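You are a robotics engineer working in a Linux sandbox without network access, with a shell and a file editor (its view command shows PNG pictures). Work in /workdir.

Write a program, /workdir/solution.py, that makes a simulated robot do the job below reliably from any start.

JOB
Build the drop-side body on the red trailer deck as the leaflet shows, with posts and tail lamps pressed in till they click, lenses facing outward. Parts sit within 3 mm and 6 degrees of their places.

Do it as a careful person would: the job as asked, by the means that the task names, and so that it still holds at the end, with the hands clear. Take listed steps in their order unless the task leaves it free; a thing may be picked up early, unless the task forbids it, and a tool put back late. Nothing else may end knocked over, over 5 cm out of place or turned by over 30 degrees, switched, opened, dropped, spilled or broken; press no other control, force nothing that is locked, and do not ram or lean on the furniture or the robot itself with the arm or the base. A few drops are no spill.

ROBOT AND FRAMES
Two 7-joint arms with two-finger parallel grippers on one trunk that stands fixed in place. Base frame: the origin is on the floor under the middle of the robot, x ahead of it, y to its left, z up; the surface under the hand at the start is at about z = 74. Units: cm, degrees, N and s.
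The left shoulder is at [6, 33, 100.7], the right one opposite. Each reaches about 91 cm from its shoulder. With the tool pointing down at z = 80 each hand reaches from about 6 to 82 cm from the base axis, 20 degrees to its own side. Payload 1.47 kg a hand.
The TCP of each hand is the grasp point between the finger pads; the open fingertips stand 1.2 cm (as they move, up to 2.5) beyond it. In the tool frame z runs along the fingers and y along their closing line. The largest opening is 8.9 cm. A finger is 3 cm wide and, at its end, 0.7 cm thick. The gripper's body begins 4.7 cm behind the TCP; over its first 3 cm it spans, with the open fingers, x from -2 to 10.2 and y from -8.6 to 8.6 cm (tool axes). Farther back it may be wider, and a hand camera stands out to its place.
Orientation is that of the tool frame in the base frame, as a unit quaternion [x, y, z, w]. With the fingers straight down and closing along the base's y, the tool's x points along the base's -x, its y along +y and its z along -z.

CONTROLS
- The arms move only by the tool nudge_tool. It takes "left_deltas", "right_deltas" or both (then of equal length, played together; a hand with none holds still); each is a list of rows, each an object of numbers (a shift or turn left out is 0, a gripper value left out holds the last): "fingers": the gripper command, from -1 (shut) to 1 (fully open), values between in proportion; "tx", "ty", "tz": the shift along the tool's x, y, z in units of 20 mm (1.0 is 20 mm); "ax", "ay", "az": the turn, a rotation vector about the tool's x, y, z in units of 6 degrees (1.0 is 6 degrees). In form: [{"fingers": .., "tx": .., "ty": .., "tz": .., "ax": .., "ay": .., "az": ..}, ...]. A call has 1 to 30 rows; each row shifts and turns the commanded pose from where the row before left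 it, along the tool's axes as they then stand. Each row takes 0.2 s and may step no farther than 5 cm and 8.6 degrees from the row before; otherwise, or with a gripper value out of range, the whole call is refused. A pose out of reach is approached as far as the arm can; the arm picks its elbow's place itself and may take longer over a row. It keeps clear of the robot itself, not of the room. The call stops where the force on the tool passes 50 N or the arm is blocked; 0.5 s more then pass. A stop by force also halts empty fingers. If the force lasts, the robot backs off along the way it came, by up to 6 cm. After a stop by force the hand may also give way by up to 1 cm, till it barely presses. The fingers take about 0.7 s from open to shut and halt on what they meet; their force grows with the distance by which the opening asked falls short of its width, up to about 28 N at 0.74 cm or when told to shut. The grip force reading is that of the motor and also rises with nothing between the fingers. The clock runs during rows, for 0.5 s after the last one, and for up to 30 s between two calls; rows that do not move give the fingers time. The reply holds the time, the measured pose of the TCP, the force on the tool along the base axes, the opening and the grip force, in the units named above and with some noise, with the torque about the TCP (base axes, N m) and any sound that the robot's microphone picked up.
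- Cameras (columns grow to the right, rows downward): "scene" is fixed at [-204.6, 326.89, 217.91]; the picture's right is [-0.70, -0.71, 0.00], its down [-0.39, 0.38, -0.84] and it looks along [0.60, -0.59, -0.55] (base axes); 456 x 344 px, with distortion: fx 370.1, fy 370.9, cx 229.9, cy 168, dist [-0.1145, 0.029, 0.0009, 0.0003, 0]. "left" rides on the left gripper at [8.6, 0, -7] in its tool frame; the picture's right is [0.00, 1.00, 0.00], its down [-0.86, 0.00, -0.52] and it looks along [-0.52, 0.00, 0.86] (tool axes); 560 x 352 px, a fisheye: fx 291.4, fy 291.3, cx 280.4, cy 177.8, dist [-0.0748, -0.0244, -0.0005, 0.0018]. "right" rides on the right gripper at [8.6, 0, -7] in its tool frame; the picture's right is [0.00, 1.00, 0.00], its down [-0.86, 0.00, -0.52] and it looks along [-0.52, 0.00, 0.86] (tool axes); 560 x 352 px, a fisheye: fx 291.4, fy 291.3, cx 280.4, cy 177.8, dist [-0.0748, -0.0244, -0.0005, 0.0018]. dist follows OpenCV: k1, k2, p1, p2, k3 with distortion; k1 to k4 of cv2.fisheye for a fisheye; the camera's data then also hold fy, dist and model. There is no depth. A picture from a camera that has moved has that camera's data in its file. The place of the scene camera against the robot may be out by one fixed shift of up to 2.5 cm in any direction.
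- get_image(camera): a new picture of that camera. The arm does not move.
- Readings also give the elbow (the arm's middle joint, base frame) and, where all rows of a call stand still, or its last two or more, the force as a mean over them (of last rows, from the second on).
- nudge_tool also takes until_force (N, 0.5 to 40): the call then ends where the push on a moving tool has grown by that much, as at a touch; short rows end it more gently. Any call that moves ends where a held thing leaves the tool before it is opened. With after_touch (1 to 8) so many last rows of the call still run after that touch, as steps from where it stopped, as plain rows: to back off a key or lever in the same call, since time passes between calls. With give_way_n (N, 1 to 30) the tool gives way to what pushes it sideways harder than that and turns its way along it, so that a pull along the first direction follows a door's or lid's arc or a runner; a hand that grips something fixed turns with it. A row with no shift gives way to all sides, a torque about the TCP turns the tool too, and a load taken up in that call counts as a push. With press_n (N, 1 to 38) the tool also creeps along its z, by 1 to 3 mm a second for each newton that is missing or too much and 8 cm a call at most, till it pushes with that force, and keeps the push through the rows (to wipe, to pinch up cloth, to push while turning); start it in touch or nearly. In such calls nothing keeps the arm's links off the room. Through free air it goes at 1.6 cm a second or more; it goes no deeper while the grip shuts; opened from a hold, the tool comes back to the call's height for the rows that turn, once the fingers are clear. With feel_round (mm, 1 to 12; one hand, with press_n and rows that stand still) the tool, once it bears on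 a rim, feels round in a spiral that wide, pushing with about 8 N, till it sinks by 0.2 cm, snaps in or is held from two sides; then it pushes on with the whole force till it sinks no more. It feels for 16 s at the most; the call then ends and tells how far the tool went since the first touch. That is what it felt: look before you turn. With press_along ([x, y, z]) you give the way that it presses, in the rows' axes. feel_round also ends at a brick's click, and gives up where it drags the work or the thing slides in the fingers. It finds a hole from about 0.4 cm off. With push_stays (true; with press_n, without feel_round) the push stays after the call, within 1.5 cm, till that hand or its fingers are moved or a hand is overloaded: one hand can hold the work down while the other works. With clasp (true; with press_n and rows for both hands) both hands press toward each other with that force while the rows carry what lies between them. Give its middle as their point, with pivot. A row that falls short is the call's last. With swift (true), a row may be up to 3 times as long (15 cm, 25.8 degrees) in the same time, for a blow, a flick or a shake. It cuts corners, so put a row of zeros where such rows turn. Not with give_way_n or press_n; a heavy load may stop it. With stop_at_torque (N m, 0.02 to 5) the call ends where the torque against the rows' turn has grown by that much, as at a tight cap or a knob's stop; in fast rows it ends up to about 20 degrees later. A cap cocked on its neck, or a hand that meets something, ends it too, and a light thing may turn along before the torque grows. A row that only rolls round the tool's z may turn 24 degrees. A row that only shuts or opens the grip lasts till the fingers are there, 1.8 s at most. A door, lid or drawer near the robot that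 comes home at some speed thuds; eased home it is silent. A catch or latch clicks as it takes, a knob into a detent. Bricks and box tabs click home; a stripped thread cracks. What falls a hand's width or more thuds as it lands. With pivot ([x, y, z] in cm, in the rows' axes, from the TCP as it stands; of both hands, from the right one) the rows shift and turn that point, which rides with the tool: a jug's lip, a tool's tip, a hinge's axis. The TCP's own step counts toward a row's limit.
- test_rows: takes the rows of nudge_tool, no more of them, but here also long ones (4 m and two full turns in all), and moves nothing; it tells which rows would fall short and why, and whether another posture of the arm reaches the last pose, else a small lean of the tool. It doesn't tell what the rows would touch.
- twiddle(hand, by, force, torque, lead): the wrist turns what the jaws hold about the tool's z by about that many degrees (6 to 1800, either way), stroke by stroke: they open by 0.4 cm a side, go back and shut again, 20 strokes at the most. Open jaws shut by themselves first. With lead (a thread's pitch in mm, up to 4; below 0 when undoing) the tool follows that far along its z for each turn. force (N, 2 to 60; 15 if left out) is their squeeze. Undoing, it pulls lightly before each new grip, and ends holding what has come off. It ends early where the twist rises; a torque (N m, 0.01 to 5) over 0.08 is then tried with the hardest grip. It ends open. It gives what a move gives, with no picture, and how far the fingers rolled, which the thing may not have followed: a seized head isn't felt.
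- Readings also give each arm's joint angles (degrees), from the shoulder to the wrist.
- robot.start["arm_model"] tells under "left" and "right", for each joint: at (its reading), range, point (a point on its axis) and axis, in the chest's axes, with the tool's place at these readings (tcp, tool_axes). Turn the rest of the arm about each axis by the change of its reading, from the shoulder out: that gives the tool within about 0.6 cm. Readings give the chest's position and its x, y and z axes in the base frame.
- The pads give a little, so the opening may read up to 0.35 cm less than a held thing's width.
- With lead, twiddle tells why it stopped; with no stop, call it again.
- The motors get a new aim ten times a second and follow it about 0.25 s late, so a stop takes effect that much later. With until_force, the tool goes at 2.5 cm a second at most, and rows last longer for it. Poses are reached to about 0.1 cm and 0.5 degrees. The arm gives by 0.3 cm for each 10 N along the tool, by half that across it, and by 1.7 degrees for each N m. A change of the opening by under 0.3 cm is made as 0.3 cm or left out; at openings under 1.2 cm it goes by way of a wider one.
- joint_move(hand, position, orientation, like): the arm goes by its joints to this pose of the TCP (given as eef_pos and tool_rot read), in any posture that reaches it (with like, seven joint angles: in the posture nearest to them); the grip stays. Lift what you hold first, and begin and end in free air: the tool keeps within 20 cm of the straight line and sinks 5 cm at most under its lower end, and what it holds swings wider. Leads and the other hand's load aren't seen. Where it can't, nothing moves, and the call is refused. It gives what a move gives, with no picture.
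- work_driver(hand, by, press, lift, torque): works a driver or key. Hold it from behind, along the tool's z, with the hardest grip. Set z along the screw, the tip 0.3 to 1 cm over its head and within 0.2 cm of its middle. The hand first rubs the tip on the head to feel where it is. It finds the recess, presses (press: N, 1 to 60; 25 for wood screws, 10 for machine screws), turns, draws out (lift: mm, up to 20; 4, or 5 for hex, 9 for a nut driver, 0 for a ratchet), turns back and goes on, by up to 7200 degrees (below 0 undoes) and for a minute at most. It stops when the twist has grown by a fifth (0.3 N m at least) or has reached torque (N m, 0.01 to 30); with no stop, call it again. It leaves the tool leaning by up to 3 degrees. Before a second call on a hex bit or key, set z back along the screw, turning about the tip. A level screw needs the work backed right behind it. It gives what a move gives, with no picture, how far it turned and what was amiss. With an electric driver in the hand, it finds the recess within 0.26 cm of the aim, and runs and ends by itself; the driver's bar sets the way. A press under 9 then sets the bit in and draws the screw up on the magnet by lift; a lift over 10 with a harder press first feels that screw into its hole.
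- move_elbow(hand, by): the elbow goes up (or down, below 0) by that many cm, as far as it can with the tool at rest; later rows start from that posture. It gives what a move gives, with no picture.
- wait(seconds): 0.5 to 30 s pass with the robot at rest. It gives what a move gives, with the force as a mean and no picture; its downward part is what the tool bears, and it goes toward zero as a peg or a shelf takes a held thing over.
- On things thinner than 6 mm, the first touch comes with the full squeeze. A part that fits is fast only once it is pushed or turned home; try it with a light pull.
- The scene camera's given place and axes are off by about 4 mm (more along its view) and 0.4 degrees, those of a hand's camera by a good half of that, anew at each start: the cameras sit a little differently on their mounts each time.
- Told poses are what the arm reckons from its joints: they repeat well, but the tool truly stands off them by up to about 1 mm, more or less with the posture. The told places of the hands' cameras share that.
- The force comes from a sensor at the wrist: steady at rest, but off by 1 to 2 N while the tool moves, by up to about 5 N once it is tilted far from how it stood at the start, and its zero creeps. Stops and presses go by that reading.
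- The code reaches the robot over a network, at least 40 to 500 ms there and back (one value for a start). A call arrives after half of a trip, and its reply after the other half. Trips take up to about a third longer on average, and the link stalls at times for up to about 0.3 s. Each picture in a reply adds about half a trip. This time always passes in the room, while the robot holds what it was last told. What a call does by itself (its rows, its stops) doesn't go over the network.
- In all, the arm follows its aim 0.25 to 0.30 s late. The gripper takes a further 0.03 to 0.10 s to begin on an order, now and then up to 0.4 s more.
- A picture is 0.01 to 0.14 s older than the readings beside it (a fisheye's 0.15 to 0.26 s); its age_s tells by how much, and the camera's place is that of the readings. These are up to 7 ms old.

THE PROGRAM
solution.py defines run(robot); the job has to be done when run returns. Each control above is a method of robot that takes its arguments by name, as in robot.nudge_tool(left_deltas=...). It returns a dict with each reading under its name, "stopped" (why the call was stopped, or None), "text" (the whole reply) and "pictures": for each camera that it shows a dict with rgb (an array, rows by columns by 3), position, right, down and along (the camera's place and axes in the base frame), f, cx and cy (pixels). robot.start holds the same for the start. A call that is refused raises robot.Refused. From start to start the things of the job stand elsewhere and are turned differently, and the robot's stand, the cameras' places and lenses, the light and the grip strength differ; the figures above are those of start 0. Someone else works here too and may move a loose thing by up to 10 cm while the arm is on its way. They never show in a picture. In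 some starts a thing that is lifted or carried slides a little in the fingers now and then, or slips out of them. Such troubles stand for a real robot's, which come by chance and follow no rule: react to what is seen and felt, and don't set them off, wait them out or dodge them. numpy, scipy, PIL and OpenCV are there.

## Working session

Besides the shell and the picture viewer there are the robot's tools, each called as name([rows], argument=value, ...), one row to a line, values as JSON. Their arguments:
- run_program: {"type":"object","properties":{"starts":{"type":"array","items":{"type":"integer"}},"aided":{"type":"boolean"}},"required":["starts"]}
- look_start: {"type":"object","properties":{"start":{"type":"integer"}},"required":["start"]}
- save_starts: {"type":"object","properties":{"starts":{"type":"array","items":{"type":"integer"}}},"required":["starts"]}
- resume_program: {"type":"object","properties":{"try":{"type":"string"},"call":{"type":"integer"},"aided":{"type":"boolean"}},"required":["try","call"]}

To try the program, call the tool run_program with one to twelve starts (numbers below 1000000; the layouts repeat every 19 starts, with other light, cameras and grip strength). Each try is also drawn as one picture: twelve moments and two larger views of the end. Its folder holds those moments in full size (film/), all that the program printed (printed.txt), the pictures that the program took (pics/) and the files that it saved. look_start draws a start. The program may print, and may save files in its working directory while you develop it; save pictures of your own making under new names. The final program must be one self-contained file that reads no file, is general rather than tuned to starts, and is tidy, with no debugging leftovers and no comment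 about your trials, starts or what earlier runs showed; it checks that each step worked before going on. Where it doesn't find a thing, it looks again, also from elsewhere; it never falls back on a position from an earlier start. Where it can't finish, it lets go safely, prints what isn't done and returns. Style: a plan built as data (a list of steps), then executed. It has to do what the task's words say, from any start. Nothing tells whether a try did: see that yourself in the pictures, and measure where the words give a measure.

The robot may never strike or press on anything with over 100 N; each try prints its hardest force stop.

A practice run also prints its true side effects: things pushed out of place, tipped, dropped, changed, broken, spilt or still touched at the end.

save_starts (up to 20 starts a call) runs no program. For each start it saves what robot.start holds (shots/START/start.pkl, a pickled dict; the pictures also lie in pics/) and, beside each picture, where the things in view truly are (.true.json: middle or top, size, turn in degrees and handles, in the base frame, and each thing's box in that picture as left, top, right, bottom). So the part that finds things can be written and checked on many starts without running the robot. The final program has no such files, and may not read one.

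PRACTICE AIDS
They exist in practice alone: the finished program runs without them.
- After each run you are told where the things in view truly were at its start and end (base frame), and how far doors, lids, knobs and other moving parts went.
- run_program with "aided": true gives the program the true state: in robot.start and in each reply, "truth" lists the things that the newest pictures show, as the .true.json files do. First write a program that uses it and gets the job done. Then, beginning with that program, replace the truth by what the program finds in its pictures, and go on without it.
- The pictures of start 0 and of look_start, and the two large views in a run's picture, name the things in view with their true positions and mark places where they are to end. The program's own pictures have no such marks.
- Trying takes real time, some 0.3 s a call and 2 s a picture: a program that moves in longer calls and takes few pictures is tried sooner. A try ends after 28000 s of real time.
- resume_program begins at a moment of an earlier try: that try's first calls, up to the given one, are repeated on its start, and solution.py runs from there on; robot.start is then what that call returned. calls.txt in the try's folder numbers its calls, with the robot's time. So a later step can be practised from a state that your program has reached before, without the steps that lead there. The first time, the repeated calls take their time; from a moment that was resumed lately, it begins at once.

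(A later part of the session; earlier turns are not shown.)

View /workdir/runs/052_start159/film.png

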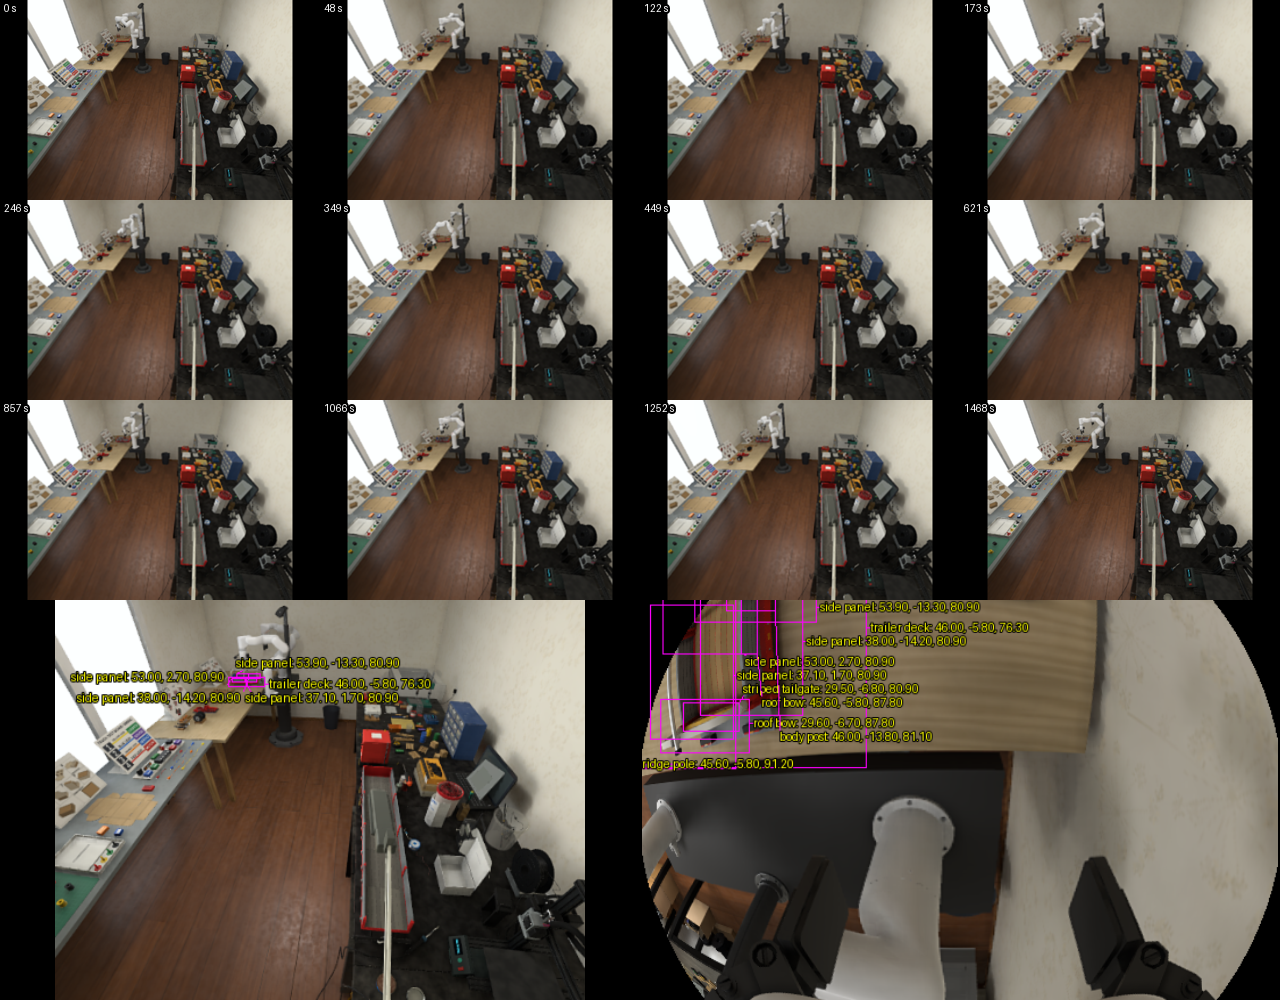

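```bash
cd /workdir && ls runs/052_start159/film; ls runs/052_start159/pics | tail -12; tail -25 runs/052_start159/calls.txt | cut -c1-200; grep -n "come loose" -B32 -A12 solution.py | head -120
```

```text
00_0s.png
01_48s.png
02_122s.png
03_173s.png
04_246s.png
05_349s.png
06_449s.png
07_621s.png
08_857s.png
09_1066s.png
10_1252s.png
11_1468s.png
594_right.json
594_right.png
596_right.json
596_right.png
600_right.json
600_right.png
604_left.json
604_left.png
609_right.json
609_right.png
613_right.json
613_right.png
532 1346.2 s nudge_tool
533 1346.5 s get_image
534 1366.3 s nudge_tool
535 1369.6 s joint_move
536 1373.7 s nudge_tool
537 1374.0 s get_image
538 1376.9 s joint_move
539 1377.2 s get_image
540 1404.6 s joint_move
541 1406.8 s nudge_tool
542 1407.1 s get_image
543 1408.7 s nudge_tool
544 1410.8 s joint_move
545 1413.3 s joint_move
546 1413.7 s get_image
547 1417.4 s joint_move
548 1419.2 s nudge_tool
549 1421.3 s joint_move
550 1425.3 s nudge_tool
551 1425.6 s get_image
552 1428.5 s nudge_tool
553 1430.4 s joint_move
554 1434.6 s nudge_tool
555 1435.0 s get_image
556 1467.4 s joint_move
2412-        else:
2413-            fit = self.refit(view, part, (0.1, 0.25, 0.2, 1.5, 1.5, 2), pivot)
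2414-        if not self.is_there(view, part, fit, 0.45):
2415-            part.lose()
2416-            raise Trouble("the %s is not in its place" % part.kind.name)
2417-        part.put(fit.T, part.parent)
2418-        off = (inverse(should @ pivot) @ fit.T @ pivot)[:3, 3]
2419-        return np.linalg.norm(off * (1, 0.3, 0.3) if part.kind is POLE else off), angle_between(fit.T, should)
2420-
2421-    def sightings_on_seat(self, part, views):
2422-        """Fits of a part on its seat, view by view: first in the given views, then in new ones, which join them."""
2423-        def closer_views():
2424-            for angles in FROM_ABOVE:
2425-                for view in self.look_around(self.scout_for(part.centre), part.centre, 27, [angles]):
2426-                    self.confirm(view, self.bench.deck, part.centre)
2427-                    views.append(view)
2428-                    yield view
2429-
2430-        for view in itertools.chain(best_views(views, part.centre, 3), closer_views()):
2431-            yield view, self.refit(view, part, SEATED, pose(part.kind.shape.centre), (4, 3, 2))
2432-
2433-    def inspect(self):
2434-        """Looks the trailer over.  A part that is not clicked in counts as lost if no view shows it on its seat."""
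2435-        views = []
2436-        for part in [thing for thing in self.bench.things if thing.seat is not None and not thing.kind.clicks]:
2437-            in_sight = False
2438-            for view, fit in self.sightings_on_seat(part, views):
2439-                in_sight |= fit.good(0.0)
2440-                if self.is_there(view, part, fit, 0.5, 0.25):
2441-                    break
2442-            else:
2443-                if in_sight:
2444:                    print("The %s has come loose." % part.kind.name)
2445-                    part.lose()
2446-
2447-
2448-# ---------------------------------------------------------------- building
2449-
2450-CLICK_FORCES = (26, 34)
2451-STUCK_FORCE = 9  # less than it takes to lift a corner of the deck
2452-ATTEMPTS = 12
2453-
2454-
2455-class Builder:
2456-    """Carries out the moves of the parts, and checks each."""
--
2695-            except Trouble as trouble:
2696-                reason = str(trouble)
2697-                print("Trying again:", reason)
2698-        raise Impasse(reason)
2699-
2700-    def fit_part(self, steps, shunned):
2701-        """Fits one more part, and returns it: the one in hand, else one for the first of the steps that wants one."""
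2702-        step = next(step for step in steps
2703-                    if self.open_seats(step) and all(part.kind is step.kind for part in self.bench.loads))
2704-        wanting = len(self.open_seats(step))
2705-        while len(self.open_seats(step)) >= wanting:
2706-            part, moves = self.next_moves(step, shunned)
2707-            for move in moves:
2708-                shunned.append(move.grip)
2709-                getattr(self, move.act)(self.bench.comb if move.act == "drag" else part, move)
2710-                shunned.pop()
2711-        return part
2712-
2713-    def return_comb(self):
2714-        """Pushes the comb back to about where it stood."""
2715-        def left_over(by):
2716-            return np.linalg.norm(self.dragged + by)
2717-
2718-        shifts = [np.array([x, y, 0.0]) for x in range(15) for y in range(-14, 15)]
2719-        while left_over(0) > 2.5:
2720-            helpful = sorted((by for by in shifts if left_over(by) < left_over(0) - 1), key=left_over)
2721-            move = next(drags(self.bench, self.bench.comb, helpful), None)
2722-            if move is None:
2723-                return
2724-            self.drag(self.bench.comb, move)
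2725-
2726-    def carry_out(self, step):
2727:        """Fits the parts of a step.  After a mishap, or if the plan says so, it puts back what has come loose."""
2728-        steps = PLAN[:PLAN.index(step) + 1]
2729-        for _ in range(len(step.seats) + ATTEMPTS):
2730-            if not any(map(self.open_seats, steps)):
2731-                break
2732-            part = self.persist(partial(self.fit_part, steps, []))
2733-            if part.strayed or (step.looked_over and not self.open_seats(step)):
2734-                self.persist(self.scout.inspect)
2735-        else:
2736-            raise Impasse("parts keep coming loose")
2737-        if not any(thing.parent is self.bench.comb for thing in self.bench.things):
2738-            with suppress(Impasse):
2739-                self.persist(self.return_comb, 3)
```

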